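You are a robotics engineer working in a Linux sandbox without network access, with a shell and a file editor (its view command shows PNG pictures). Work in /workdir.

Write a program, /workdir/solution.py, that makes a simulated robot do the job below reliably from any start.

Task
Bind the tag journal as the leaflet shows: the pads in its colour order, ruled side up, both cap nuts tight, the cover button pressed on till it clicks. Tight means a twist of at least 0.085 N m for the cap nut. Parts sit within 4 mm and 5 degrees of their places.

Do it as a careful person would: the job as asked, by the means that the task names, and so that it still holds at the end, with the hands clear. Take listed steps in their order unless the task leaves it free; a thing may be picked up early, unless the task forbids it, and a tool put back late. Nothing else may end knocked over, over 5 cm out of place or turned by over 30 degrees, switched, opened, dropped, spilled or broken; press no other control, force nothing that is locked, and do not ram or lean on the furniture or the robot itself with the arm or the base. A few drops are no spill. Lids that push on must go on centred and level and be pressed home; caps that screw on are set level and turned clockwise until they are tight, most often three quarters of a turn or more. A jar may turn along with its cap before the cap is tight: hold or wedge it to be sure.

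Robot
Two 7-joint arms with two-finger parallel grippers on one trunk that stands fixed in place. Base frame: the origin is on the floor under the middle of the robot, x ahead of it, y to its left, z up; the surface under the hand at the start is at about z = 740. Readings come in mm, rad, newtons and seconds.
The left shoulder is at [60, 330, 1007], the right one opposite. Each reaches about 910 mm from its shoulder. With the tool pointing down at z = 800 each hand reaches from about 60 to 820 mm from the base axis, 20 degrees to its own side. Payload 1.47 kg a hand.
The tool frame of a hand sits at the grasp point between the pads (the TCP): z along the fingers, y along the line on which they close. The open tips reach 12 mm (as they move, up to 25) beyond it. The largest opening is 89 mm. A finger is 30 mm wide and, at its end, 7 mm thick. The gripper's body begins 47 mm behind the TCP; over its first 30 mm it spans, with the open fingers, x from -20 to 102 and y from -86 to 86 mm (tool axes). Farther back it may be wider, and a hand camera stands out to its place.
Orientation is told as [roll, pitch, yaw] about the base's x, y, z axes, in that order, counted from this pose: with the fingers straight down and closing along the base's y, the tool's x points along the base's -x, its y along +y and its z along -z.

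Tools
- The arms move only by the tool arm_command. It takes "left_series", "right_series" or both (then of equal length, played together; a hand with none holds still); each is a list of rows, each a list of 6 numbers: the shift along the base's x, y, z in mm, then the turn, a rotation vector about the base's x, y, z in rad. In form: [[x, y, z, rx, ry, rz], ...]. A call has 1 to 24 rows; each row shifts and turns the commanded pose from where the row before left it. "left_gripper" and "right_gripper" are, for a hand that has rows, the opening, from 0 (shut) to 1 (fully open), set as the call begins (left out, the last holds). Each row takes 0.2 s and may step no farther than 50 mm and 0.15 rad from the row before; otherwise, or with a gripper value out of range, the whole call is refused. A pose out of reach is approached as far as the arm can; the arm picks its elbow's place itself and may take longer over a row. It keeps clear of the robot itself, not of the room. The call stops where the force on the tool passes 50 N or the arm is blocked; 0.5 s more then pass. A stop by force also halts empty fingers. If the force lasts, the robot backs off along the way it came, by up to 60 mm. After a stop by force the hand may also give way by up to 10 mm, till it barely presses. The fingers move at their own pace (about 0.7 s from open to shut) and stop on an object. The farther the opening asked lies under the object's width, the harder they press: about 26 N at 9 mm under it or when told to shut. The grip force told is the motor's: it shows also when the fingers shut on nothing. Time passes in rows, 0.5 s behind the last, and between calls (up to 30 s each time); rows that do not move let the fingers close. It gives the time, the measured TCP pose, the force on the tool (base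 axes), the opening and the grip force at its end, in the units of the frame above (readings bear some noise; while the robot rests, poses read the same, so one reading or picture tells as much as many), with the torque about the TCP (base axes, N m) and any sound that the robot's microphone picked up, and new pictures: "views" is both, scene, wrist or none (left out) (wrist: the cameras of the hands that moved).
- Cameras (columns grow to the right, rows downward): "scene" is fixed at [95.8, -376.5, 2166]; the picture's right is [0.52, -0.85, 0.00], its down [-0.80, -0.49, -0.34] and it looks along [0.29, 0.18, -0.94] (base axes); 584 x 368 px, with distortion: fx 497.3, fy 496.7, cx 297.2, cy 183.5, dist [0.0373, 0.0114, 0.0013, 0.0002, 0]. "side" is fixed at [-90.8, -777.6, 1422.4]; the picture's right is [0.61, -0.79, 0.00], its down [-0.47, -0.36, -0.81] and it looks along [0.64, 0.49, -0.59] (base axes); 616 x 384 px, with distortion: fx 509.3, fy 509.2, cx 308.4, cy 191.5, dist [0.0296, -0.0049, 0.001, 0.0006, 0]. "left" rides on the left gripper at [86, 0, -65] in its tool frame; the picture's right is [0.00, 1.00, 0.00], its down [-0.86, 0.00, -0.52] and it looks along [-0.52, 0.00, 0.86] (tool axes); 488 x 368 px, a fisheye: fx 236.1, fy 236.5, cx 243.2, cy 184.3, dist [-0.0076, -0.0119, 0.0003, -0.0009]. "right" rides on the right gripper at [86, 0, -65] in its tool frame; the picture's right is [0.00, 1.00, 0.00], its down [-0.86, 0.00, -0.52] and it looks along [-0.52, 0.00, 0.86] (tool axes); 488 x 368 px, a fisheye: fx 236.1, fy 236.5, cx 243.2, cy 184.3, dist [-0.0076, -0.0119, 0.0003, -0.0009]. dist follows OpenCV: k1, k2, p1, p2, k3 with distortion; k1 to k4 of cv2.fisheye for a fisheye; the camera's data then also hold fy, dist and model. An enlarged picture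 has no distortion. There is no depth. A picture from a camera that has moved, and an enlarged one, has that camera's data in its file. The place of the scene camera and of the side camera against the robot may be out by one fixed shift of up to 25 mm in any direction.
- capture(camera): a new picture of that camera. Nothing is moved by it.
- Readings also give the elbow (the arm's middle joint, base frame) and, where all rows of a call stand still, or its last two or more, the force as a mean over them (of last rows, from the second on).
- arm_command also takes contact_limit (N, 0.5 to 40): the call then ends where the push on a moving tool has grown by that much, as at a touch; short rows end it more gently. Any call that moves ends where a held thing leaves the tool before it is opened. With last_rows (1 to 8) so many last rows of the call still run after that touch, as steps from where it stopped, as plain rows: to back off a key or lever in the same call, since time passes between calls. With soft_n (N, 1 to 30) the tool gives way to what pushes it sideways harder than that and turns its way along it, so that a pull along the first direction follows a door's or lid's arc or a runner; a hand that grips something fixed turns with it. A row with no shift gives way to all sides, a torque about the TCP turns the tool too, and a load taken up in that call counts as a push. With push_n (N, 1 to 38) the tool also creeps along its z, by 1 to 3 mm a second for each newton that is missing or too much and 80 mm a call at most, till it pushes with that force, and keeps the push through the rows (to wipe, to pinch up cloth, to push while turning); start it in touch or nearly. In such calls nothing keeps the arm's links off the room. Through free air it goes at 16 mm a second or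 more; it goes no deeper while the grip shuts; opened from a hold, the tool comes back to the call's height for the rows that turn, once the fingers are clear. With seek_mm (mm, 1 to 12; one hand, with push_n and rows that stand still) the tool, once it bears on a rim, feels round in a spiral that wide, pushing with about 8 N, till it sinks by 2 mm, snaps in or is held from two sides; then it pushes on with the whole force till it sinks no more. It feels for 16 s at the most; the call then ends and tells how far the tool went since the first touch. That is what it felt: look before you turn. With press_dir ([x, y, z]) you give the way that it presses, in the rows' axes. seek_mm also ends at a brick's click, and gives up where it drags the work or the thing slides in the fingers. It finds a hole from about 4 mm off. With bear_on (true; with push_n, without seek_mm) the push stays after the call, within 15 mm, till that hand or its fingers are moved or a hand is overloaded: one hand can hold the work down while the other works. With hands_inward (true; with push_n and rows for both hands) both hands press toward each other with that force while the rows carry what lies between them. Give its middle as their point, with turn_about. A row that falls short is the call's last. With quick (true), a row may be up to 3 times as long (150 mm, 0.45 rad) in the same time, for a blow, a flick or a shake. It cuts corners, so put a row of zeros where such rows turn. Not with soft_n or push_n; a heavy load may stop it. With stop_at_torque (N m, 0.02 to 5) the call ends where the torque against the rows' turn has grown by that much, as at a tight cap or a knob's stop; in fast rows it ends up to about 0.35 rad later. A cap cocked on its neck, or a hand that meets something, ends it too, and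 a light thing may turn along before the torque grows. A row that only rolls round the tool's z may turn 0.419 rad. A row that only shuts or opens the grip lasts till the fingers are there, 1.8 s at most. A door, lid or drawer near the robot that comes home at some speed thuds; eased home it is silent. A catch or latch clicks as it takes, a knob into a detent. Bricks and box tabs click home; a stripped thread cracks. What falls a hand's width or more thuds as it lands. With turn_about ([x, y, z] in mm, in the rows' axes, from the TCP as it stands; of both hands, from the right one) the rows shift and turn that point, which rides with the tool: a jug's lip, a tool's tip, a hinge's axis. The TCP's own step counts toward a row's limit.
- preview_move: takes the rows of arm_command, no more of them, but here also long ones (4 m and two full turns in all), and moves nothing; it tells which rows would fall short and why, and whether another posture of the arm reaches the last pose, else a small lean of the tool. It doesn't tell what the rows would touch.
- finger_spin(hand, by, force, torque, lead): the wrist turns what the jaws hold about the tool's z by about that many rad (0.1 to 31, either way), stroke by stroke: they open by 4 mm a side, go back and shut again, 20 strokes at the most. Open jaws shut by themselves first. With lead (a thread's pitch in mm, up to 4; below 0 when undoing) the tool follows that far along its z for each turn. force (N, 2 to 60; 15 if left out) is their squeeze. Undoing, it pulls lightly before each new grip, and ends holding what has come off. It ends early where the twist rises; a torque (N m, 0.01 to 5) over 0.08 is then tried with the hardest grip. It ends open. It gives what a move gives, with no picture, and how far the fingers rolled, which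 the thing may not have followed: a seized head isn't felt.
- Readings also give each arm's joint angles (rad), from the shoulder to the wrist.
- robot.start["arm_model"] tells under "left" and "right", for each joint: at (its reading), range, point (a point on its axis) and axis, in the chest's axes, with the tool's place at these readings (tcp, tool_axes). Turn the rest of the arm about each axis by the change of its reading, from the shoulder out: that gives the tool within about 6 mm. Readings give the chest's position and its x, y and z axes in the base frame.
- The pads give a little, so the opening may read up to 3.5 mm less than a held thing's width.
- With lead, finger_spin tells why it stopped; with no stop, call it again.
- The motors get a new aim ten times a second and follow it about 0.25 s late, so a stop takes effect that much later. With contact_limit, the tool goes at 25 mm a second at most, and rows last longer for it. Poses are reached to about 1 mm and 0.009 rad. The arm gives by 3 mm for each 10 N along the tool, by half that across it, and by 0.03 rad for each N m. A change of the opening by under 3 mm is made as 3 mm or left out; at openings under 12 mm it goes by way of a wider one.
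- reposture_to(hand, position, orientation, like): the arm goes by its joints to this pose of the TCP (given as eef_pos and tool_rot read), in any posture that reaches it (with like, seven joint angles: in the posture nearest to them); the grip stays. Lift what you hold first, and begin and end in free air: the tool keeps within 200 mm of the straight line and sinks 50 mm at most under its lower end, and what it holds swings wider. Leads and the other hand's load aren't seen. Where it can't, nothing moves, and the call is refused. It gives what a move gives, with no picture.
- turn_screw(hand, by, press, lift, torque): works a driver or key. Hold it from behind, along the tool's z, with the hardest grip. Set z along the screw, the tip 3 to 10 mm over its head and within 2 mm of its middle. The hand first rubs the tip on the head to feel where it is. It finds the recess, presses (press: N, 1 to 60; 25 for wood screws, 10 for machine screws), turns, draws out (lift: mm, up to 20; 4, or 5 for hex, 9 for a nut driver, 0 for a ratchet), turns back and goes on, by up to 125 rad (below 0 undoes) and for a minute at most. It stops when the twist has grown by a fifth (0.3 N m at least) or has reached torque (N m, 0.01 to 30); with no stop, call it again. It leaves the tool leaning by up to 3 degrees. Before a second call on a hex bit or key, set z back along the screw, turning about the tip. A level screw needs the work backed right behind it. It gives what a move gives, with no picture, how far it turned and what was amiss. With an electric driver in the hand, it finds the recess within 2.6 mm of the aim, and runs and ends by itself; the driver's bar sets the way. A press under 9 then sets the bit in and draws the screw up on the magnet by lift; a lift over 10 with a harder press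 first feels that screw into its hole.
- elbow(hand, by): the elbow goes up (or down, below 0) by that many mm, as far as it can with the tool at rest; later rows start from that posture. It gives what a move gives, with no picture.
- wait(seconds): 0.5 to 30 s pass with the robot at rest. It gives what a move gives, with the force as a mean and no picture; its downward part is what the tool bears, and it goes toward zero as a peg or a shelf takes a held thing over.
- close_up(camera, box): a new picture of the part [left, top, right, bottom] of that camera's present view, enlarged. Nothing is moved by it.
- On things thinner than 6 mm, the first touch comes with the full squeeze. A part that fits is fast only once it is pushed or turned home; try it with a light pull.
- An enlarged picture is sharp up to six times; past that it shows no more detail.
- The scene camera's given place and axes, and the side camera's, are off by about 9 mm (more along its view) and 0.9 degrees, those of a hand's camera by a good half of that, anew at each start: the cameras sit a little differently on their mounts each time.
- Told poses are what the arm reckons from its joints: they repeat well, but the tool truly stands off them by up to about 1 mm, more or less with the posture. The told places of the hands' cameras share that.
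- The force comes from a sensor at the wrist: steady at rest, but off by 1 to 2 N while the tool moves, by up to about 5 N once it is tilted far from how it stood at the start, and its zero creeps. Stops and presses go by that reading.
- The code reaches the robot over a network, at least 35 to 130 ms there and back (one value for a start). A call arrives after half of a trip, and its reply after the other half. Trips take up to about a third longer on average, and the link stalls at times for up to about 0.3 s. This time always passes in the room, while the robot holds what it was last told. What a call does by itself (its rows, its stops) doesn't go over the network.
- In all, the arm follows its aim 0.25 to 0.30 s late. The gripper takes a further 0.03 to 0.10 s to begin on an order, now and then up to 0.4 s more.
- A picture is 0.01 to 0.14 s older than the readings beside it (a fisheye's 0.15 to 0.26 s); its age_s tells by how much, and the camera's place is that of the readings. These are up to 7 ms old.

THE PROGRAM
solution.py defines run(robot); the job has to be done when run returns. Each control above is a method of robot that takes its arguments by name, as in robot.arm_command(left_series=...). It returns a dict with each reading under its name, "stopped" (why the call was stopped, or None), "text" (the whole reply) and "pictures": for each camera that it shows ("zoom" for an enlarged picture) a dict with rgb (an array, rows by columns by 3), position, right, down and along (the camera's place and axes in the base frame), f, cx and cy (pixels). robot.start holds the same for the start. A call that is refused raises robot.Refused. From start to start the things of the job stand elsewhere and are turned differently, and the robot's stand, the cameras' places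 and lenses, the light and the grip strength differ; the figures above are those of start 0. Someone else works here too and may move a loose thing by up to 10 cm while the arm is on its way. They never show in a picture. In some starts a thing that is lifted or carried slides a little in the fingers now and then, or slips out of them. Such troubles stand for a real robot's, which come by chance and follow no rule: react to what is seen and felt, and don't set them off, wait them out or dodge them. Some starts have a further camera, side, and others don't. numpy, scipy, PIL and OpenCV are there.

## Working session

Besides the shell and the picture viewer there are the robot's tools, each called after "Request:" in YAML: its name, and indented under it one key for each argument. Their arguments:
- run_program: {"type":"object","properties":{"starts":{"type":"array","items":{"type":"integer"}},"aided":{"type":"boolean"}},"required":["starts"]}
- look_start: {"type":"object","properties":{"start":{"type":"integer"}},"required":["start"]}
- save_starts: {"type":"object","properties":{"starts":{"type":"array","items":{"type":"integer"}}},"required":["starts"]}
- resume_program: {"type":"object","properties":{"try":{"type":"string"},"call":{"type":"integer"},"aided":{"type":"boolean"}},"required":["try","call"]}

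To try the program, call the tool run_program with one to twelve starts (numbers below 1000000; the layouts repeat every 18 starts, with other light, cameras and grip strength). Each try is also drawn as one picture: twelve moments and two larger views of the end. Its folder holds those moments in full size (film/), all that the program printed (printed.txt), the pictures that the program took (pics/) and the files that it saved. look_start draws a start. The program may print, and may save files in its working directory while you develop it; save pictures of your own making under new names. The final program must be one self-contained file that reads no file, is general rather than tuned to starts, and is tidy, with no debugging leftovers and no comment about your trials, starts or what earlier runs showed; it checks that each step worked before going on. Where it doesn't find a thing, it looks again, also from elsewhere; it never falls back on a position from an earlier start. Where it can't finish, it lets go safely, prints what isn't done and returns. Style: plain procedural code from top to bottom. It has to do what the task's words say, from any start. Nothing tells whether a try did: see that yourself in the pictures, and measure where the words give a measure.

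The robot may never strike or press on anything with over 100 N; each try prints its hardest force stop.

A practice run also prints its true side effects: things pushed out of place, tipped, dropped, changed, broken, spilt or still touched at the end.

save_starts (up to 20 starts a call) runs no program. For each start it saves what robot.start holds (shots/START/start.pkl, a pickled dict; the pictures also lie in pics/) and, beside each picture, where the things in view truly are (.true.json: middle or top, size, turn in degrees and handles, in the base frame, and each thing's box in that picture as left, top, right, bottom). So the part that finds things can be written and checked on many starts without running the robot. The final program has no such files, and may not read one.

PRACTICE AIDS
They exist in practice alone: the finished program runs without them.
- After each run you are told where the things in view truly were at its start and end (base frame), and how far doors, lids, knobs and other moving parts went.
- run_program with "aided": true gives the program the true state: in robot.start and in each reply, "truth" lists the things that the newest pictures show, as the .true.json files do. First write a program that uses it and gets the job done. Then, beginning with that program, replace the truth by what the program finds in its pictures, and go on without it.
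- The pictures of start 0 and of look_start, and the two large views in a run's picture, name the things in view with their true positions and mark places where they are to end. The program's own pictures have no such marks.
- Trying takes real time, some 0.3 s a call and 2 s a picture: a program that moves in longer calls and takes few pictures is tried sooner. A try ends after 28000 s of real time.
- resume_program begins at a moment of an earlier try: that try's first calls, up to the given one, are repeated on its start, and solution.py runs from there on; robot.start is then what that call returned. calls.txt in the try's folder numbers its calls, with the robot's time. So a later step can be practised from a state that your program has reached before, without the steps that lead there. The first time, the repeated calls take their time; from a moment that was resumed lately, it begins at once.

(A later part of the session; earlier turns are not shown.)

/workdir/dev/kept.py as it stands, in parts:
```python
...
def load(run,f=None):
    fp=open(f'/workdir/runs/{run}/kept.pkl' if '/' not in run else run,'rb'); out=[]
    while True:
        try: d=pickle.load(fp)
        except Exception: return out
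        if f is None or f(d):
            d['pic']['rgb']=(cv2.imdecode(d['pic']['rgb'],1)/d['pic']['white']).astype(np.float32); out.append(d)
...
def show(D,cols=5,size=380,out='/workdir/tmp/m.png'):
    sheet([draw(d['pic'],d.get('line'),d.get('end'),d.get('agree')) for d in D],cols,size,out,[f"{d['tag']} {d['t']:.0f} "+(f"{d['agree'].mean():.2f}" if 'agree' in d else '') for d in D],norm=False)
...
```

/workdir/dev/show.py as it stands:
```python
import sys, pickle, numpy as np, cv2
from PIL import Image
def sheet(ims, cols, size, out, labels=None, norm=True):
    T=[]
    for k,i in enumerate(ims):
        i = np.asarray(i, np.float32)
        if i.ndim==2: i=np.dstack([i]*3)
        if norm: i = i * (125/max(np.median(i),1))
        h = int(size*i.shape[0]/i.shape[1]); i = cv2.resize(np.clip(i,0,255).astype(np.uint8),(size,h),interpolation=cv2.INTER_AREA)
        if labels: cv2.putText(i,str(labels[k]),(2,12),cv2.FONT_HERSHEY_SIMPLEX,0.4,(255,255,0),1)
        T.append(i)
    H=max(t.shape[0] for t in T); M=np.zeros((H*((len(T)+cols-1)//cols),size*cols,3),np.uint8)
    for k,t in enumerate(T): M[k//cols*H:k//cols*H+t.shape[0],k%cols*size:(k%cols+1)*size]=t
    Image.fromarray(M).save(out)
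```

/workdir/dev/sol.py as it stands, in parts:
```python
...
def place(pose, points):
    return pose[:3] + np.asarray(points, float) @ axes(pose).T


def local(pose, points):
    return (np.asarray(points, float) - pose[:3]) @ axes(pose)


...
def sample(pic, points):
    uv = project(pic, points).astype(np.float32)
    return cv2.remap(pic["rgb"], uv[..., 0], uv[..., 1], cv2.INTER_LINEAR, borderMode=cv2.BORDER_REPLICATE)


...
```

```bash
cd /workdir; sed -n '700,$p' dev/sol.py
```

```text
        hand = "right" if right < max(left, 700) else "left"
        heading = bearing(hand, point)
        if large:
            heading += wrap(2 * (guess[3] - heading)) / 2
        if not go_above(robot, hand, point, 195 if large else 165, heading):
            return None
        pic = picture(robot, hand)
        keep("wide", pic, part=part, point=point)  # dev
        found = ranked([(score - np.linalg.norm(pose[:2] - point[:2]) / 400, pose)
                        for score, pose in spot(pic, kind, colour, point, 200 if large else 140)], kind)
        log("inspect", part[0], point, [f[:4] for f in found[:2]])  # dev
        if not found:
            return None
        guess = found[0]
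        if np.linalg.norm(guess[:3] - point) < 12:
            pics = [picture(robot, hand, guess[:3], 88 if large else 42)]
            aside = place(np.r_[point, heading, 0, 0], [-15, 50, 0])
            if kind in ("strip", "nut") and go_above(robot, hand, aside, 165, heading):
                pics.append(picture(robot, hand, guess[:3], 42))
            result = measure(pics, kind, guess)
            return result and (*result, pics[0])
    return None


def locate(robot, part):
    """Follow the leads to a part, then what the survey shows, then a new survey."""
    name, kind, colour = part
    leads = LEADS.setdefault(name, [])
    for source in ("leads", "survey", "new survey"):
        if source == "new survey":
            survey(robot)
        if source != "leads":
            leads += sightings(kind, colour)
        while leads:
            result = inspect(robot, part, leads.pop(0))
            if result:
                leads[:] = [result[1]]
                return result
    raise Setback("it is not found")


# Handling a part

def grasps(kind, pose, pic):
    """Ways to take a part, as (cost, hand, hand's pose, part's pose, whether it can go straight on)."""
    length, width, height = SIZES[kind]
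    usual, above = HOLDS[kind]
    if kind in HOLES and pose[2] > TABLE + 23:
        above = 1.8
    points, busy = clutter([pic], pose, 50, 1)
    sided = kind in HOLES or kind == "lying nut"
    turns = np.radians(np.arange(-180, 180, 180 if kind in HOLES else 90 if sided else 15))
    shifts = [(tilt, usual) for tilt in (0, 0.3, 0.45, 0.6, 0.75)] + [(0, side * (10 + length // 10)) for side in (-1, 1)]
    for hand, turn, (tilt, ahead) in itertools.product(SHOULDERS, turns, shifts):
        turned = compose(pose, np.r_[0, 0, 0, turn, 0, 0])
        askew = bool(turn != 0 and sided and kind != "strip")
        corner = min(15, 2 / np.tan(tilt)) if tilt else 15 - ahead
        grasp = compose(turned, compose(np.r_[-corner, 0, above - height, 0, tilt, 0], np.r_[15, 0, tip(width), 0, 0, 0]))
        grasp[3] = bearing(hand, grasp) + wrap(grasp[3] - bearing(hand, grasp))
        plain = tilt == 0 and ahead == usual and not askew
        direct = plain and hand == "right" and (kind in HOLES or kind in RIMS)
        cells = np.round(place(grasp, finger_points(width + 12)[::4])[:, :2] - points[0, 0, :2]).astype(int).clip(0, 100)
        cost = (risk(hand, grasp, width + 12) + strain(hand, lifted(hand, grasp)) + 2 * tilt + askew
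                + (not plain) + (not direct) + (hand == "left") + 0.1 * abs(grasp[3] - bearing(hand, grasp))
                + 4 * busy[cells[:, 0], cells[:, 1]].mean() * (kind not in HOLES))
        yield cost, hand, grasp, pose if askew else turned, direct


def pick_up(robot, hand, kind, pose, grasp):
    width = SIZES[kind][1]
    FAILED.append(grasp)
    travel(robot, hand, raised(grasp, 50), width + 12, still=1)
    go(robot, hand, grasp, touch=5)
    short = told(hand)[2] - grasp[2]
    go(robot, hand, raised(AIM[hand], 1.0 * (short > 1.5)), width=width - 9, still=4)
    log("pick", kind, hand, grasp, short, NOW[hand + "_width"])  # dev
    if abs(NOW[hand + "_width"] - width) > 3.5:
        go(robot, hand, width=max(width, NOW[hand + "_width"]) + 12, still=3)
        raise Setback("the fingers did not close on it")
    FAILED.pop()
    HELD[hand] = kind, compose(inverse(told(hand)), pose)


def holds(hand):
    return hand in HELD and NOW[hand + "_width"] > SIZES[HELD[hand][0]][1] - 4


def let_go(robot, hand):
    go(robot, hand, raised(AIM[hand], 0.5))
    go(robot, hand, width=NOW[hand + "_width"] + 10, still=3)
    del HELD[hand]
    go(robot, hand, lifted(hand, AIM[hand]))


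def put_aside(robot, hand):
    """Set the held part down on a free part of the table, tipping a toppled nut over. Gives its pose there."""
    kind, held = HELD[hand]
    tilt = np.clip(-held[4] * np.cos(held[3]), -0.3, 0.75)
    if kind.endswith(" nut") and abs(wrap(held[3])) + abs(held[4]) < 0.15:
        tilt = 1.1
    points, busy = clutter(SURVEY, [440, -100], 240, 4)
    room = cv2.distanceTransform(np.pad(~busy, 1).astype(np.uint8), cv2.DIST_L2, 5)[1:-1, 1:-1] * 4
    lowest = 15 * np.sin(abs(tilt)) + tip(SIZES[kind][1]) * np.cos(tilt)
    wanted = min(room.max(), 100 if SIZES[kind][0] > 100 or tilt > 1 else 60)
    options = []
    for spot, gap in zip(points[::5, ::5].reshape(-1, 3), room[::5, ::5].ravel()):
        for heading in (-1.9, -1.4, -0.7, 0, 0.7, 1.4) if gap > 0.6 * wanted else ():
            pose = np.r_[spot[:2], TABLE + lowest, heading, tilt, 0]
            cost = (risk(hand, pose, 60) + strain("right", np.r_[pose[:3], wrap(heading + held[3]), 0, 0])
                    + max(0, wanted - gap) / 10 + np.linalg.norm(pose[:2] - AIM[hand][:2]) / 400
                    + (hand == "left") * max(0, -40 - spot[1]) / 20 + max(0, 340 - spot[0]) / 40
                    + 0.4 * abs(abs(heading - bearing(hand, spot)) - 1.3 * (tilt > 0.2)))
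            options.append((cost, pose))
    _, pose = min(options, key=lambda option: option[0])
    FAILED.append(pose)
    travel(robot, hand, raised(pose, 30), still=1)
    go(robot, hand, raised(pose, -2), touch=4)
    log("aside", hand, pose, told(hand)[2] - pose[2])  # dev
    FAILED.pop()
    let_go(robot, hand)
    return compose(pose, held)


def in_hand(robot):
    """Look how the part sits in the right hand, where it may have slid."""
    kind, expected = HELD["right"]
    plate, hand, line = kind in HOLES, told("right"), outline(kind)
    if plate:
        x, y, _ = place(expected, line[:, :3]).T
        line = line[(x > 25) | (np.abs(y) < 24) & (x > -15)]
    pose = compose(hand, expected)
    pic = picture(robot, "right", place(pose, [HOLES.get(kind, 0), 0, 0]), 40 if plate else 20)
    fits = []
    for x, z, tilt in ((0, 0, 0), (0, -4, 0), (0, 4, 0), (5, 0, 0), (-5, 0, 0), (0, 0, 0.1), (0, 0, -0.1)):
        fits.append(fit([pic], line, compose(pose, np.r_[x, 0, z, 0, tilt, 0]), [2, 2, 2, 0.03 * plate, 0.1, 0.02],
                        4 if plate else 2, SIZES[kind][2] * plate))
        if fits[-1][1] > 0.8:
            break
    pose, agree, _ = max(fits, key=lambda result: result[1])
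    held = compose(inverse(hand), pose)
    log("in hand", kind, held, held - expected, np.array([f[1] for f in fits]))  # dev
    if agree < 0.6 or abs(held[4]) > (0.3 if plate else 0.15):
        raise Setback("it does not sit in the fingers as it should")
    HELD["right"] = kind, held


def set_on(robot, target, point, pin_top):
    """Bring the held part over the pins and lower it, most exactly at the given point of its underside.

    Gives how far above the target it comes to bear, or minus infinity if it meets nothing.
    """
    kind, held = HELD["right"]
    hover = raised(target, pin_top + 5 - place(target, point)[2])
    travel(robot, "right", compose(raised(hover, 10), inverse(held * BETWEEN_JAWS)))
    if kind != "button":
        in_hand(robot)
    held = HELD["right"][1] * BETWEEN_JAWS
    if kind in RIMS:
        held = np.r_[place(held, point) - point, 0, 0, 0]
    for _ in range(5):
        go(robot, "right", compose(hover, inverse(held)))
        reached = compose(told("right"), held)
        miss = place(reached, point) - place(target, point)
        if np.linalg.norm(miss[:2]) < 0.35 and abs(reached[3] - target[3]) < 0.012:
            break
    log("line up", miss, reached[3:] - target[3:])  # dev
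    go(robot, "right", raised(AIM["right"], -miss[2] - 5), still=0, touch=4)
    height = (place(compose(told("right"), held), point) - place(target, point))[2]
    log("lower", height, NOW["stopped"] is not None)  # dev
    return height if NOW["stopped"] else -np.inf


# The steps of the leaflet

def seat(kind):
    """The pose that the next plate has when it is threaded on the posts."""
    return compose(SCENE["journal"], np.r_[-HOLES[kind], 0, SIZES[kind][2], 0, 0, 0])


def is_seated(kind, pose):
    holes = [[HOLES[kind], y, 0] for y in (-18, 18)]
    miss = place(pose, holes) - place(seat(kind), holes)
    return np.abs(miss[:, :2]).max() < 2.5 and np.abs(miss[:, 2]).max() < 4


def thread_plate(robot, kind):
    """Lower a pad, the cover or the strip over the posts and let go."""
    for nudge in NUDGES:
        target = seat(kind) + [*nudge, 0, 0, 0, 0]
        height = set_on(robot, target, np.array([HOLES[kind], 0, -SIZES[kind][2]]), POST_TOP)
        if -5 < height < POST_TOP - SCENE["journal"][2] - 5:
            return let_go(robot, "right")
        find_posts(robot)
    raise Setback("its holes do not go over the posts")


def set_nut(robot, post):
    """Stand the held cap nut on its post."""
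    for attempt, nudge in enumerate(NUDGES):
        target = np.r_[post[:2] + nudge, POST_TOP - 4 + 13, 0, 0, 0]
        if -5 < set_on(robot, target, np.array([0, 0, -13]), POST_TOP) < 2.2 + 0.3 * attempt:
            return
        post[:] = find_pin(robot, "post", post, 5)
    raise Setback("it does not go on its post")


def tighten_nut(robot, post):
    """Turn the nut on its post till the twist has risen, and look that it is down on the strip."""
    go(robot, "right", width=22, still=3)
    del HELD["right"]
    down, twists = np.r_[post[:2], SCENE["journal"][2] + 13, 0, 0, 0], []
    for _ in range(8):
        go(robot, "right", np.r_[post[:2], max(AIM["right"][2], down[2] + 12), AIM["right"][3], 0, 0])
        stopped = note("right", robot.finger_spin(hand="right", by=12, force=15, torque=TWIST, lead=0.8))["stopped"] or ""
        log("spin", told("right"), NOW["text"].split("\n")[-3:])  # dev
        twists += [TWIST] * ("torque asked for" in stopped) + [float(n) for n in re.findall(r"([\d.]+) N m", stopped)]
        if TWIST in twists or len(twists) > 2 or "on nothing" in stopped:
            break
    go(robot, "right", np.r_[post[:2], down[2] + 20, AIM["right"][3], 0, 0], width=26, still=4)
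    pose, agree, _ = fit([picture(robot, "right", down[:3], 20)], outline("nut"), down, [0.5, 0.5, 4, 0, 0, 0], 2)
    log("seated nut", pose - down, agree, twists)  # dev
    if max(twists, default=0) < 0.095 or agree < 0.5 or abs(pose[2] - down[2]) > 2.5:
        raise Setback("it is not down and tight")
    CAPPED.append(post)


def press_button(robot, stud):
    """Press the held button on the cover's stud till it clicks, or else holds against a light pull."""
    if set_on(robot, np.r_[stud[:2], stud[2] - 3 + 8.5, 0, 0, 0], np.array([0, 0, -8.5]), stud[2] + 1) < -5:
        stud[:] = find_pin(robot, "stud", stud, 8)
        raise Setback("it does not meet the stud")
    heard = NOW["text"]
    for push in ({"push_n": 13}, {"push_n": 20, "seek_mm": 5}, {"push_n": 30}):
        heard += note("right", robot.arm_command(right_series=[[0.0] * 6] * 8, **push))["text"]
        log("push", push, told("right"), NOW["text"].split("\n")[-2:])  # dev
        if re.search("heard:.*(snap|click)", heard):
            return let_go(robot, "right")
    pressed = AIM["right"]
    go(robot, "right", raised(pressed, 14), still=4)
    log("pull", NOW["right_wrist_force"])  # dev
    if NOW["right_wrist_force"][2] > -2.5:
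        raise Setback("it does not click")
    go(robot, "right", pressed, touch=8)
    let_go(robot, "right")


def find_target(robot, kind):
    """Measure what the next part goes on: both posts, the next bare post or the stud."""
    if kind == "button":
        return find_pin(robot, "stud", place(SCENE["journal"], [-97, 0, -1]), 8)
    if kind == "nut":
        return find_pin(robot, "post", np.r_[place(SCENE["journal"], [0, -18 if CAPPED else 18, 0])[:2], POST_TOP - 2], 5)
    return find_posts(robot)


def fit_part(robot, part, pin):
    """Fetch a part, by way of the table in front if the right hand cannot take it as it is, and put it on."""
    for _ in range(6):
        joints = NOW["right_joint angles"]
        if abs(joints[0]) > 1.6 or joints[5] < 0:
            park(robot, "right")
        kind, pose, pic = locate(robot, part)
        if kind in HOLES and is_seated(kind, pose):
            log("seated", kind, pose - seat(kind))  # dev
            SCENE["journal"][2] += SIZES[kind][2]
            return
        cost, hand, grasp, pose, direct = min(grasps(kind, pose, pic), key=lambda option: option[0])
        log("grasp", part[0], cost, hand, grasp, direct)  # dev
        if cost == np.inf:
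            raise Setback("it is out of reach")
        pick_up(robot, hand, kind, pose, grasp)
        if not direct:
            LEADS[part[0]][0] = put_aside(robot, hand)
            park(robot, hand)
        elif kind in HOLES:
            thread_plate(robot, kind)
            LEADS[part[0]][0] = seat(kind)
        elif kind == "button":
            return press_button(robot, pin)
        else:
            if np.linalg.norm(pose[:2] - pin[:2]) > 3:
                set_nut(robot, pin)
            LEADS[part[0]][0] = np.r_[pin, 0, 0, 0]
            return tighten_nut(robot, pin)
    raise Setback("it could not be brought to its place")


def clear_hands(robot, name):
    """Put down what is held, note where a part was left or lost, and take the hands away."""
    for hand in SHOULDERS:
        try:
            if hand in HELD:
                LEADS.setdefault(name, []).insert(0, put_aside(robot, hand) if holds(hand) else AIM[hand])
        finally:
            if not holds(hand):
                HELD.pop(hand, None)
            park(robot, hand)


def persist(robot, name, step, *arguments):
    """Try a step till it works, getting the hands clear after each setback."""
    for attempt in range(9):
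        try:
            if attempt:
                clear_hands(robot, name)
            return step(robot, *arguments)
        except (Setback, robot.Refused) as setback:
            print(f"{name}: {setback}")
            log("SETBACK", name, setback)  # dev
    raise Setback(name)


def run(robot):
    for hand in SHOULDERS:
        note(hand, robot.start)
        lens = prepared(robot.start["pictures"][hand])
        LENS[hand] = dict(lens, position=local(AIM[hand], lens["position"]), axes=axes(AIM[hand]).T @ lens["axes"],
                          error=np.zeros(6))
    todo = [("pads", "pad", None), ("cover", "cover", RED), ("strip", "strip", BLACK),
            ("first cap nut", "nut", BRASS), ("second cap nut", "nut", BRASS), ("button", "button", None)]
    try:
        persist(robot, "start", clear_hands, "start")
        todo[:1] = persist(robot, "looking round", get_ready)
        while todo:
            name, kind, _ = todo[0]
            checkpoint(todo)  # dev
            pin = persist(robot, name, find_target, kind)
            persist(robot, name, fit_part, todo[0], pin)
            del todo[0]
        print("The journal is bound.")
    except Setback:
        print("Not done:", ", ".join(name for name, _, _ in todo))
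    try:
        persist(robot, "end", clear_hands, "end")
    except Setback:
        print("The hands could not be taken clear.")
```

```bash
cd /workdir; ls runs/ | tail -8; ls runs/020; cat dev/sum.sh dev/at.sh dev/log.py dev/kept.py dev/build.sh
```

```text
019_start3
019_start7
020_start0
020_start1
020_start2
020_start4
020_start5
020_start6
#!/bin/bash
# usage: dev/sum.sh RUN  -> log without go/park lines
grep -v "  go\|  park" /workdir/runs/$1/log.txt | sed -E "s/'chest (axes|position).*\]\]', //; s/ +/ /g; s/array//g" | cut -c1-${2:-170}
#!/bin/bash
# usage: dev/at.sh RUN "part name" -> call number at that checkpoint
t=$(grep "PART $2" /workdir/runs/$1/log.txt | head -1 | cut -d' ' -f1)
awk -v t=$t '$2>t-1.2 && $2<t+1.2' /workdir/runs/$1/calls.txt

LOG = open("log.txt", "w")
np.set_printoptions(suppress=True, linewidth=220, precision=2)
def log(*a):
    print(f"{NOW['time_s']:.0f}", *[round(float(x), 2) if isinstance(x, (float, np.floating)) else x for x in a], file=LOG, flush=True)
def keep(tag, pic, **kw):
    import pickle
    white = WHITE[pic["hand"]]
    png = cv2.imencode(".png", np.round(pic["rgb"] * white).astype(np.uint8))[1]
    pickle.dump(dict(tag=tag, t=NOW["time_s"], pic=dict(pic, rgb=png, white=white), **kw), open("kept.pkl", "ab"))
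_saved = [None]
def checkpoint(todo):
    import pickle
    if _saved[0] is not SURVEY[0]:
        _saved[0] = SURVEY[0]
        pickle.dump([dict(p, rgb=p["rgb"].astype(np.float16)) for p in SURVEY], open("survey.pkl", "wb"))
    lens = {h: dict(l, rgb=np.zeros(l["rgb"].shape, np.uint8)[..., :1]) for h, l in LENS.items()}
    pickle.dump(dict(t=NOW["time_s"], todo=todo, AIM=AIM, LENS=lens, WHITE=WHITE, LEADS=LEADS, CAPPED=CAPPED, FAILED=FAILED, SCENE=SCENE,
                     NOW={k: v for k, v in NOW.items() if k != "pictures"}), open("state.pkl", "ab"))
    log("PART", todo[0][0])
def restore(robot, run, name):
    import pickle
    f = open(f"/workdir/runs/{run}/state.pkl", "rb")
    while True:
        d = pickle.load(f)
        if d["todo"][0][0] == name: break
    for k in ("AIM", "LENS", "WHITE", "LEADS", "SCENE", "NOW"): globals()[k].update(d[k])
    CAPPED[:] = d["CAPPED"]; FAILED[:] = d["FAILED"]
    SURVEY[:] = [dict(p, rgb=p["rgb"].astype(np.float32)) for p in pickle.load(open(f"/workdir/runs/{run}/survey.pkl", "rb"))]
    return d["todo"]
import pickle,glob,cv2,numpy as np,sys,re
sys.path.insert(0,'/workdir/dev')
import sol
from sol import *
from show import sheet
sol.log=lambda *a:None; sol.keep=lambda *a,**k:None
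np.set_printoptions(suppress=True, linewidth=220, precision=2)
def load(run,f=None):
    fp=open(f'/workdir/runs/{run}/kept.pkl' if '/' not in run else run,'rb'); out=[]
    while True:
        try: d=pickle.load(fp)
        except Exception: return out
        if f is None or f(d):
            d['pic']['rgb']=(cv2.imdecode(d['pic']['rgb'],1)/d['pic']['white']).astype(np.float32); out.append(d)
def draw(p,line=None,pose=None,ag=None):
    im=np.clip(p['rgb']*110/max(np.median(p['rgb']),35),0,255).astype(np.uint8).copy()
    if line is not None:
        for k,(u,v) in enumerate(project(p,place(pose,line[:,:3]))):
            if abs(u)+abs(v)<5000: cv2.circle(im,(int(round(u*8)),int(round(v*8))),8,(0,255,0) if ag is None or ag[k] else (255,0,0),-1,cv2.LINE_AA,3)
    return im
def show(D,cols=5,size=380,out='/workdir/tmp/m.png'):
    sheet([draw(d['pic'],d.get('line'),d.get('end'),d.get('agree')) for d in D],cols,size,out,[f"{d['tag']} {d['t']:.0f} "+(f"{d['agree'].mean():.2f}" if 'agree' in d else '') for d in D],norm=False)
if __name__=='__main__':
    a,b=float(sys.argv[2]),float(sys.argv[3]); show(load(sys.argv[1],lambda d:a<=d['t']<=b and (len(sys.argv)<5 or eval(sys.argv[4]))))
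#!/bin/bash
cd /workdir
if [ "$1" = dev ]; then cat dev/sol.py dev/log.py $2 > solution.py; else grep -v '# dev$' dev/sol.py > solution.py; fi
python3 -m py_compile solution.py && wc -l solution.pyls: cannot access 'runs/020': No such file or directory
```

```bash
cd /workdir; dev/sum.sh 020_start0 150 | sed -n '/PART pad 5/,/PART pad 7/p' | head -120
```

```text
258 PART pad 5
260 pin post [ 628.67 -166.63 813. ] 0.93 1.0
262 pin post [ 628.75 -130.43 813. ] 0.92 1.0
262 journal [ 628.71 -148.53 780. -0. 0. 0. ] 36.2
268 inspect pad 5 [ 462.22 -570.19 756. ] [([ 462.22, -566.19, 756. , -0.05])]
268 measure pad [ 460.82 -567.4 759.59 -0.03 0. -0.01] [1.]
268 facing [0.7 0.03]
268 grasp pad 5 0.05 right [ 464.31 -567.4 775.76 -0.03 0. -0.01] True
275 pick pad right [ 464.31 -567.4 775.76 -0.03 0. -0.01] 0.14 56.0
279 in hand pad [ -2.54 -0.07 -16.96 0. 0. 0. ] [ 0.71 -0.39 -0.66 0. 0.01 0. ] [0.82]
285 line up [-0.44 -0.57 39.56] [-0. -0.01 -0. ]
288 lower -0.83 True
294 inspect pad 5 [ 567.21 -148.39 788. ] [([ 567.21, -148.39, 788. , 0. ])]
294 measure pad [ 566.29 -148.62 785.68 -0. 0.01 -0.01] [0.91]
294 facing [0.81 0.02]
294 seated pad [-0.92 -0.23 -0.32 0. 0.01 -0.01]
294 PART pad 6
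296 pin post [ 628.65 -166.51 813. ] 0.71 0.95
298 pin post [ 628.77 -130.6 813. ] 0.73 1.0
298 journal [ 628.71 -148.56 786. -0. 0. 0. ] 35.9
302 inspect pad 6 [ 475.69 -304.07 756. ] [([ 471.69, -304.07, 756. , 0. ])]
302 measure pad [ 472.79 -303.24 759.19 -0.01 -0. -0. ] [1.]
302 facing [0.61 0.02]
302 grasp pad 6 0.01 right [ 476.33 -303.23 775.36 -0.01 -0. -0. ] True
309 pick pad right [ 476.33 -303.23 775.36 -0.01 -0. -0. ] -0.46 56.0
313 in hand pad [ -3.43 0.12 -16.19 0.01 0.01 0. ] [-0.08 -0.07 -0.37 0. 0.01 0. ] [0.77 0.97]
318 line up [-0.03 -0.33 33.66] [ 0. -0. -0.01]
319 lower 27.58 True
321 pin post [ 627.75 -166.77 813. ] 0.69 0.78
323 pin post [ 628.57 -130.63 813. ] 0.67 0.98
323 journal [ 628.16 -148.7 786. -0.02 0. 0. ] 36.16
326 in hand pad [ -9.77 0.1 -15.8 0. 0.01 0. ] [-6.34 -0.02 0.39 -0. -0.01 -0. ] [0.77 0.78 0.77 0.77 0.88]
327 line up [-0.11 -0.04 33.78] [ 0. -0. -0.]
328 lower 28.08 True
330 pin post [ 627.76 -166.55 813. ] 0.71 0.9
333 pin post [ 628.66 -130.25 813. ] 0.68 0.78
333 journal [ 628.21 -148.4 786. -0.02 0. 0. ] 36.31
335 in hand pad [ -9.83 -0.06 -15.65 0. 0.01 0.01] [-0.06 -0.17 0.15 -0. 0.01 0.01] [0.86]
340 line up [ 0.37 0.57 33.88] [-0. 0. 0.]
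341 lower 28.38 True
344 pin post [ 627.47 -166.49 813. ] 0.71 0.88
346 pin post [ 628.05 -130.47 813. ] 0.68 0.7
346 journal [ 627.76 -148.48 786. -0.02 0. 0. ] 36.02
348 in hand pad [ -9.66 0.11 -15.9 0.01 0.02 0.01] [ 0.17 0.17 -0.26 0. 0. 0. ] [0.86]
349 line up [-0.12 0.17 33.89] [0.01 0. 0. ]
350 lower 28.39 True
352 pin post [ 627.83 -166.5 813. ] 0.7 0.85
354 pin post [ 628.75 -130.58 813. ] 0.71 0.95
354 journal [ 628.29 -148.54 786. -0.03 0. 0. ] 35.93
357 in hand pad [ -9.83 0.23 -15.61 0. 0.02 0. ] [-0.17 0.12 0.29 -0. 0. -0.01] [0.85]
359 line up [-0.23 -0.13 33.93] [-0. -0. 0.]
360 lower 28.53 True
362 pin post [ 627.55 -166.5 813. ] 0.72 0.87
364 pin post [ 628.64 -130.48 813. ] 0.69 1.0
364 journal [ 628.09 -148.49 786. -0.03 0. 0. ] 36.04
366 in hand pad [ -9.84 -0.19 -15.51 0.01 0.02 0.01] [-0.01 -0.42 0.1 0. 0. 0. ] [0.81]
369 line up [ 0.06 -0.31 34. ] [ 0. 0. -0.]
370 lower 27.94 True
372 pin post [ 627.72 -166.66 813. ] 0.72 0.87
374 pin post [ 628.74 -130.46 813. ] 0.67 0.95
374 journal [ 628.23 -148.56 786. -0.03 0. 0. ] 36.21
374 SETBACK pad 6 its holes do not go over the posts
383 SETBACK pad 6 stopped in row 8 (right hand): the held thing left the tool
386 inspect pad 6 [ 472.79 -303.24 756. ] []
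390 inspect pad 6 [ 475.69 -304.07 756. ] []
392 inspect pad 6 [ 526.22 -310.19 756. ] []
430 inspect pad 6 [ 358.57 -160.27 756. ] [([ 358.57, -156.27, 756. , 0.73])]
430 measure pad [ 357. -157.84 745.45 0.74 -0.01 -0. ] [1.]
430 facing [0.76 0.04]
430 grasp pad 6 2.02 right [ 374.78 -141.59 761.5 0.74 -0.01 -0. ] False
438 pick pad right [ 374.78 -141.59 761.5 0.74 -0.01 -0. ] -0.5 56.0
443 aside right [580. -20. 761.88 0.7 0. 0. ] 9.62
456 inspect pad 6 [561.3 -35.72 756. ] [([561.3 , -35.72, 756. , 0.68])]
456 measure pad [561.2 -35.73 751.82 0.7 -0.06 -0.06] [1.]
456 facing [0.87 0.03]
456 grasp pad 6 0.02 right [563.99 -32.04 767.71 0.7 -0.06 -0.06] True
463 pick pad right [563.99 -32.04 767.71 0.7 -0.06 -0.06] -0.41 56.0
464 SETBACK pad 6 stopped in row 5 (right hand): the held thing left the tool
473 inspect pad 6 [565.3 -65.9 756. ] [([557.3 , -37.9 , 756. , 0.68])]
476 inspect pad 6 [557.3 -37.9 756. ] [([557.3 , -37.9 , 756. , 0.68])]
476 measure pad [559.59 -35.58 751.94 0.69 -0.06 -0.07] [1.]
476 facing [0.84 0.05]
476 grasp pad 6 0.02 right [562.35 -31.94 767.84 0.69 -0.06 -0.07] True
484 pick pad right [562.35 -31.94 767.84 0.69 -0.06 -0.07] -0.64 56.0
487 in hand pad [-10.34 -0.04 -18.93 0.01 0.01 -0. ] [-6.43 -0.12 -3.18 0.01 0.01 0. ] [0.78 0.79 0.78 0.78 0.85]
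489 line up [-0.1 0. 34.41] [ 0. -0. 0.]
491 lower 27.81 True
493 pin post [ 627.65 -166.59 813. ] 0.72 0.9
495 pin post [ 628.84 -130.58 813. ] 0.67 0.98
495 journal [ 628.25 -148.58 786. -0.03 0. 0. ] 36.03
497 in hand pad [-10.09 0.24 -19.06 0.01 0.03 -0.01] [ 0.25 0.28 -0.13 -0. 0.02 -0.01] [0.87]
499 line up [-0.09 0.14 34.52] [-0. 0. 0.]
501 lower 28.42 True
503 pin post [ 627.53 -166.74 813. ] 0.72 0.88
505 pin post [ 628.8 -130.65 813. ] 0.73 0.87
505 journal [ 628.16 -148.69 786. -0.04 0. 0. ] 36.11
507 in hand pad [-10.51 0.06 -19.16 0.01 0.03 -0.01] [-0.42 -0.17 -0.1 0. 0.01 -0. ] [0.83]
510 line up [-0.3 0.05 34.17] [0. 0.01 0. ]
512 lower 28.17 True
514 pin post [ 627.8 -166.54 813. ] 0.72 0.88
516 pin post [ 628.84 -130.53 813. ] 0.66 0.97
516 journal [ 628.32 -148.53 786. -0.03 0. 0. ] 36.03
518 in hand pad [-10.47 -0.09 -22.26 0. 0.08 -0.02] [ 0.04 -0.16 -3.1 -0. 0.05 -0. ] [0.86]
522 line up [-0.24 0.06 34.2 ] [-0. 0. -0.]
524 lower 21.1 True
530 inspect pad 6 [ 566.84 -146.75 794. ] [([ 582.84, -146.75, 794. , -0.05])]
532 inspect pad 6 [ 582.84 -146.75 794. ] [([ 582.84, -146.75, 794. , -0.05])]
532 measure pad [ 574.11 -147.81 808.26 -0.02 0.23 -0. ] [0.98]
532 facing [0.37 0.02]
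532 grasp pad 6 0.04 right [ 573.43 -147.73 826.27 -0.02 0.23 -0. ] True
538 pick pad right [ 573.43 -147.73 826.27 -0.02 0.23 -0. ] 0.83 56.0
541 in hand pad [ -3.53 0.03 -18.57 0. -0. 0. ] [ 0.18 0.07 -0.08 0. 0. 0.01] [0.85]
546 line up [-0.58 -0.01 34.17] [ 0. -0. -0.]
549 lower -0.82 True
554 inspect pad 6 [ 566.84 -146.75 794. ] [([ 566.84, -146.75, 794. , -0.05])]
554 measure pad [ 566.44 -146.71 791.5 -0.02 0.01 -0. ] [0.97]
554 facing [0.66 0.02]
554 seated pad [-0.41 0.04 -0.5 0.01 0.01 -0. ]
554 PART pad 7
```

```bash
cd /workdir; python3 - <<'E'
import sys; sys.path.insert(0,'dev')
from kept import *
D=load('020_start0',lambda d:d['tag']=='fit' and (295<d['t']<299 or 312<d['t']<337))
print([(round(d['t']),len(d['line'])) for d in D])
D2=[]
for d in D:
    if D2 and abs(D2[-1]['t']-d['t'])<0.01: D2[-1]=d
    else: D2.append(d)
show(D2,5,300)
E
dev/sum.sh 020_start0 150 | sed -n '/PART pad 7/,$p' | grep "pin\|journal"
```

```text
[(296, 60), (298, 60), (313, 119), (313, 119), (321, 60), (323, 60), (326, 118), (326, 118), (326, 118), (326, 118), (326, 118), (330, 60), (333, 60), (335, 111)]
557 pin post [ 628.68 -166.55 813. ] 0.91 1.0
559 pin post [ 628.55 -130.6 813. ] 0.94 1.0
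559 journal [ 628.61 -148.57 792. 0. 0. 0. ] 35.95
591 pin post [ 628.84 -166.58 813. ] 0.87 1.0
593 pin post [ 628.63 -130.6 813. ] 0.9 1.0
593 journal [ 628.73 -148.59 798. 0.01 0. 0. ] 35.98
644 pin post [ 628.36 -166.67 813. ] 0.91 1.0
646 pin post [ 628.69 -130.62 813. ] 0.92 1.0
646 journal [ 628.52 -148.64 802. -0.01 0. 0. ] 36.05
724 pin post [ 628.65 -130.6 813. ] 0.96 1.0
822 spin [ 626.9 -131.8 839.1 -2.58 -0. -0.01] ['fingers rolled: 12.008', 'strokes: 5']
869 spin [ 626.9 -131.1 838. -2.02 0. -0.01] ['fingers rolled: 12.008', 'strokes: 5']
918 spin [ 627.3 -131.3 836.5 -1.45 0.01 -0.01] ['fingers rolled: 12.008', 'strokes: 5']
941 spin [ 628.3 -130.3 835.7 0.89 0.01 -0.01] ['fingers rolled: 1.501', 'strokes: 3', 'stopped: the twist at the wrist rose to the torque asked for']
946 pin post [ 628.34 -166.73 813. ] 0.97 1.0
1020 spin [ 627. -167.8 840.6 -2.58 -0.01 0. ] ['fingers rolled: 12.008', 'strokes: 5']
1068 spin [ 626.7 -168.1 839.4 -2.02 -0. -0.01] ['fingers rolled: 12.008', 'strokes: 5']
1116 spin [ 626.8 -168.1 838.3 -1.46 0.01 -0.01] ['fingers rolled: 12.008', 'strokes: 5']
1139 spin [ 626.9 -167.4 838.8 0.56 0. -0.01] ['fingers rolled: 1.937', 'strokes: 3', 'stopped: the twist at the wrist rose to the torque asked for']
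1144 pin stud [ 531.34 -148.62 806. ] 0.95 1.0
```

View /workdir/tmp/m.png

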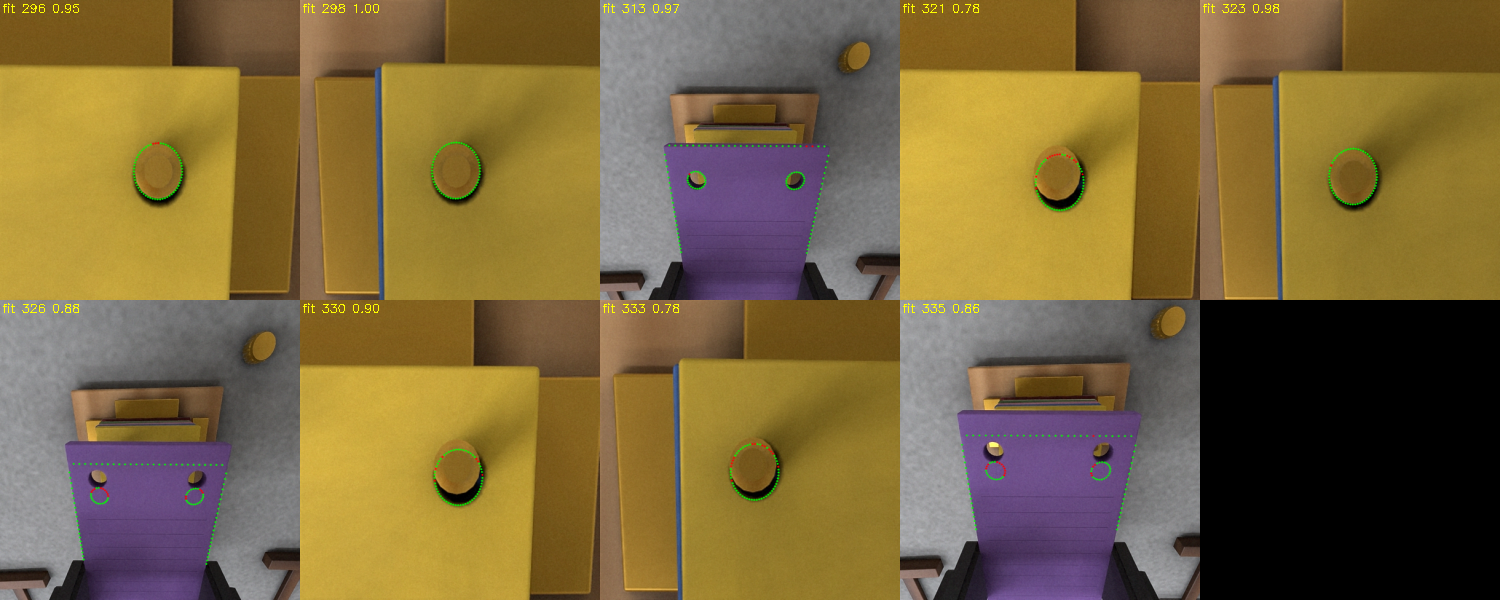

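```bash
cd /workdir; dev/sum.sh 020_start2 150 | sed -n '/PART pad 2/,$p' | head -42; python3 - <<'E'
import sys; sys.path.insert(0,'dev')
from kept import *
D=load('020_start2',lambda d:d['tag']=='wide')
print([round(d['t']) for d in D])
show(D[2:8:2],3,520)
E
```

```text
146 PART pad 2
148 pin post [ 678.54 -317.01 813. ] 0.91 0.9
150 pin post [ 678.26 -280.99 813. ] 0.9 0.92
150 journal [ 678.4 -299. 762. 0.01 0. 0. ] 36.03
155 inspect pad 2 [ 519.25 -515.8 756. ] [([ 519.25, -515.8 , 756. , 0.26])]
155 measure pad [ 517.5 -516.86 758.79 0.27 -0.01 0.02] [0.98]
155 facing [0.53 0.01]
155 grasp pad 2 0.07 right [ 521.04 -516.16 774.95 0.27 -0.01 0.02] True
161 pick pad right [ 521.04 -516.16 774.95 0.27 -0.01 0.02] -0.85 56.0
163 SETBACK pad 2 stopped in row 4 (right hand): the held thing left the tool
170 inspect pad 2 [ 552.7 -448.8 756. ] [([ 528.7 , -488.8 , 756. , 0.26])]
173 inspect pad 2 [ 528.7 -488.8 756. ] [([ 528.7 , -488.8 , 756. , 0.26])]
173 measure pad [ 528.65 -489.09 759.04 0.25 -0.01 0.01] [1.]
173 facing [0.55 0.01]
173 grasp pad 2 0.06 right [ 532.28 -488.41 775.17 0.25 -0.01 0.01] True
179 pick pad right [ 532.28 -488.41 775.17 0.25 -0.01 0.01] 3.63 48.0
182 SETBACK pad 2 the fingers did not close on it
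188 inspect pad 2 [ 528.65 -489.09 756. ] [([ 528.65, -489.09, 756. , 0.26])]
188 measure pad [ 528.55 -488.11 759.01 0.27 -0.01 0.01] [0.92]
188 facing [0.61 0.01]
188 grasp pad 2 2.06 right [ 551.82 -481.8 775.01 0.27 -0.01 0.01] False
194 pick pad right [ 551.82 -481.8 775.01 0.27 -0.01 0.01] 3.69 48.0
196 SETBACK pad 2 the fingers did not close on it
202 inspect pad 2 [ 528.55 -488.11 756. ] [([ 528.55, -488.11, 756. , 0.26])]
202 measure pad [ 529.54 -487.77 758.87 0.27 -0.01 0.02] [0.9]
202 facing [0.61 0.01]
202 grasp pad 2 2.06 right [ 506.71 -494.45 775.37 0.27 -0.01 0.02] False
209 pick pad right [ 506.71 -494.45 775.37 0.27 -0.01 0.02] 3.33 47.6
211 SETBACK pad 2 the fingers did not close on it
217 inspect pad 2 [ 529.54 -487.77 756. ] [([ 529.54, -487.77, 756. , 0.26])]
217 measure pad [ 529.8 -487.04 759.09 0.27 -0.01 0.01] [1.]
217 facing [0.6 0.01]
217 grasp pad 2 3.06 right [ 533.33 -486.27 775.24 0.27 -0.01 0.01] True
223 pick pad right [ 533.33 -486.27 775.24 0.27 -0.01 0.01] 3.76 47.6
225 SETBACK pad 2 the fingers did not close on it
231 inspect pad 2 [ 529.8 -487.04 756. ] [([ 529.8 , -487.04, 756. , 0.26])]
231 measure pad [ 530.81 -486.03 759.23 0.27 -0.02 0.01] [0.83 0.81 0.84 0.81]
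231 facing [0.65 0.01]
231 grasp pad 2 3.56 right [ 525.46 -487.83 779.89 0.26 0.73 0.02] False
238 pick pad right [ 525.46 -487.83 779.89 0.26 0.73 0.02] 3.71 48.4
240 SETBACK pad 2 the fingers did not close on it
246 inspect pad 2 [ 530.81 -486.03 756. ] [([ 530.81, -482.03, 756. , 0.26])]
[125, 146, 155, 170, 173, 188, 202, 217, 231, 246, 261, 275]
```

View /workdir/tmp/m.png

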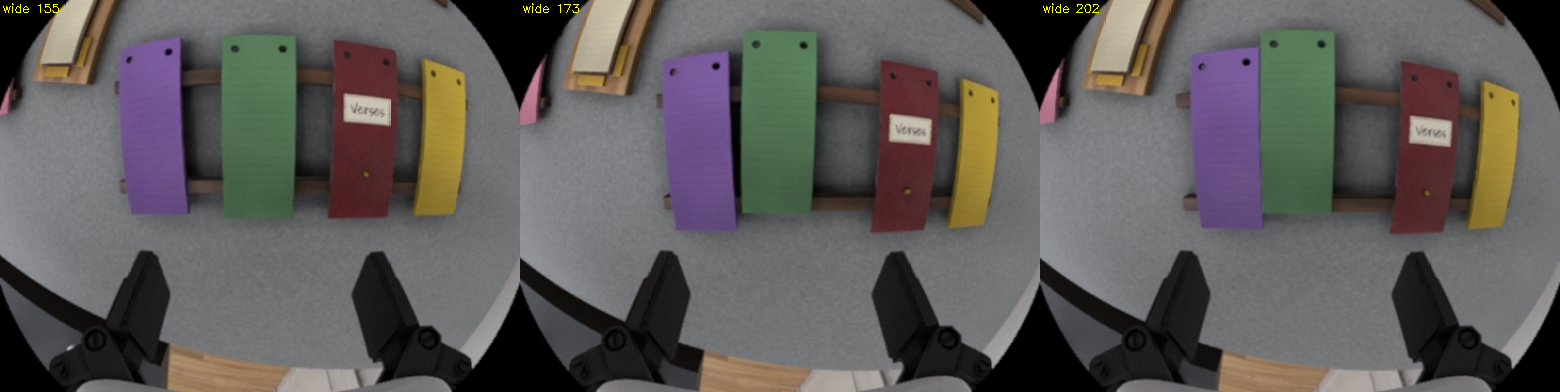

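```bash
cd /workdir; cp dev/sol.py dev/sol_v2.py; grep -h " pick " runs/019*/log.txt runs/020*/log.txt | awk '{print $3, $(NF-1), $NF}' | sort -k1,1 -k2,2n | awk '{a[$1]=a[$1]" "$2"/"int($3)} END{for(k in a) print k":"a[k]}' | cut -c1-900
cat > tmp/t5.py <<'E'
import sys; sys.path.insert(0,'dev')
from kept import *
import glob,os
def contrast(pic,line,pose):
    eye = local(pose, pic["position"]) - line[:, :3]
    pixel = np.linalg.norm(eye, axis=1).mean() / pic["f"]
    off=np.array([-3,-2.5,-2,2,2.5,3])*pixel
    pts=place(pose,line[:,None,:3]+line[:,None,3:]*off[:,None])
    p=cv2.GaussianBlur(np.sqrt(sample(pic,pts)+4),(1,3),0)
    return np.linalg.norm(p[:,:3].mean(1)-p[:,3:].mean(1),axis=1),pixel
for run in sys.argv[1:]:
    D=load(run,lambda d:d['tag']=='fit' and d['depth']>0)
    for d in D:
        if len(d['agree'])!=len(d['line']): continue
        c,px=contrast(d['pic'],d['line'],d['end'])
        a=d['agree']
        if (a&(c>0.5)).mean()<0.8 and a.mean()>0.6: print(run,round(d['t']),len(a),f"px {px:.2f} agree {a.mean():.2f}",[round((a&(c>t)).mean(),2) for t in (0.3,0.5,0.8)])
E
python3 tmp/t5.py 020_start0 020_start1 020_start4 020_start6 020_start5 | sed 's/np.float64//g' | awk '{k=$1" "$2; if(k!=p) print; p=k}' | head -70
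```

```text
strip: -0.66/58 -0.48/58 -0.42/58 -0.41/57 -0.26/58 -0.25/58 -0.18/58 0.02/58 0.08/58 0.15/58 0.22/58 0.24/58 1.06/58 1.1/58 1.92/58
pad: -0.98/56 -0.88/56 -0.85/56 -0.8/55 -0.79/56 -0.79/56 -0.75/56 -0.72/56 -0.72/56 -0.7/56 -0.67/56 -0.67/56 -0.64/56 -0.63/56 -0.58/55 -0.58/56 -0.55/56 -0.5/47 -0.5/56 -0.49/55 -0.49/56 -0.47/48 -0.47/56 -0.46/56 -0.46/56 -0.44/56 -0.44/56 -0.44/56 -0.43/56 -0.43/56 -0.41/56 -0.4/56 -0.39/56 -0.38/55 -0.38/56 -0.36/56 -0.31/56 -0.27/56 -0.26/47 -0.26/56 -0.26/56 -0.24/56 -0.24/56 -0.19/56 -0.18/55 -0.18/56 -0.18/56 -0.17/56 -0.15/48 -0.15/56 -0.14/55 -0.13/56 -0.1/47 -0.06/56 -0.06/56 -0.04/56 0.0/56 0.03/56 0.05/56 0.06/47 0.08/56 0.12/56 0.13/56 0.14/56 0.14/56 0.15/56 0.16/56 0.22/56 0.23/56 0.29/56 0.33/56 0.37/56 0.4/56 0.49/56 0.63/56 0.65/56 0.69/55 0.83/56 3.33/47 3.59/47 3.63/48 3.69/48 3.71/48 3.76/47 3.83/47 3.84/47
nut: -1.1/5 -0.57/13 -0.47/13 -0.45/13 -0.37/13 -0.37/14 -0.29/4 -0.27/4 -0.2/14 -0.16/13 -0.04/14 -0.02/14 -0.01/14 0.03/13 0.03/14 0.03/14 0.09/13 0.2/13 0.21/13 0.23/13 0.23/14 0.62/14 0.99/13
lying: -0.37/14 0.13/13
cover: -1.01/57 -0.96/58 -0.72/58 -0.68/58 -0.6/58 -0.57/57 -0.55/57 -0.49/58 -0.48/57 -0.46/57 -0.45/58 -0.43/58 -0.36/57 -0.34/57 -0.31/58 -0.3/57 -0.23/58 -0.22/57 -0.21/57 -0.2/58 -0.2/58 -0.18/58 -0.18/58 -0.16/57 -0.15/58 -0.12/57 -0.1/58 -0.08/58 -0.07/58 0.0/58 0.0/58 0.02/57 0.03/57 0.03/58 0.05/58 0.09/57 0.1/57 0.11/58 0.14/58 0.15/57 0.15/58 0.16/57 0.17/58 0.28/58 0.3/58 0.35/58 0.36/58 0.39/57 0.39/57 0.39/58 0.4/57 0.46/57 0.54/57 0.57/57 0.77/58 0.8/57 1.09/58 2.02/50
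button: -0.31/21 -0.26/21 -0.26/21 -0.26/22 0.04/21 0.1/22 0.14/21 0.15/21 0.24/22 0.24/22 0.4/22 0.68/22 1.05/22 26.96/34 29.39/40 37.19/18 37.5/18 38.08/27
020_start0 207 118 px 0.24 agree 0.79 [(0.79), (0.79), (0.79)]
020_start0 243 117 px 0.24 agree 0.77 [(0.77), (0.77), (0.77)]
020_start0 313 119 px 0.24 agree 0.77 [(0.77), (0.77), (0.77)]
020_start0 326 118 px 0.24 agree 0.77 [(0.77), (0.77), (0.76)]
020_start0 335 111 px 0.22 agree 0.86 [(0.41), (0.41), (0.41)]
020_start0 348 111 px 0.22 agree 0.86 [(0.41), (0.41), (0.41)]
020_start0 357 112 px 0.22 agree 0.85 [(0.43), (0.4), (0.4)]
020_start0 366 111 px 0.22 agree 0.81 [(0.4), (0.38), (0.38)]
020_start0 487 117 px 0.24 agree 0.78 [(0.78), (0.78), (0.78)]
020_start0 497 111 px 0.22 agree 0.87 [(0.41), (0.4), (0.4)]
020_start0 507 111 px 0.22 agree 0.83 [(0.4), (0.39), (0.39)]
020_start0 518 111 px 0.22 agree 0.86 [(0.4), (0.4), (0.39)]
020_start0 574 117 px 0.24 agree 0.79 [(0.79), (0.79), (0.79)]
020_start0 661 78 px 0.20 agree 0.76 [(0.76), (0.73), (0.56)]
020_start1 418 78 px 0.20 agree 0.81 [(0.81), (0.72), (0.47)]
020_start6 488 78 px 0.18 agree 0.62 [(0.55), (0.55), (0.54)]
020_start5 469 96 px 0.19 agree 1.00 [(0.86), (0.79), (0.77)]
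```

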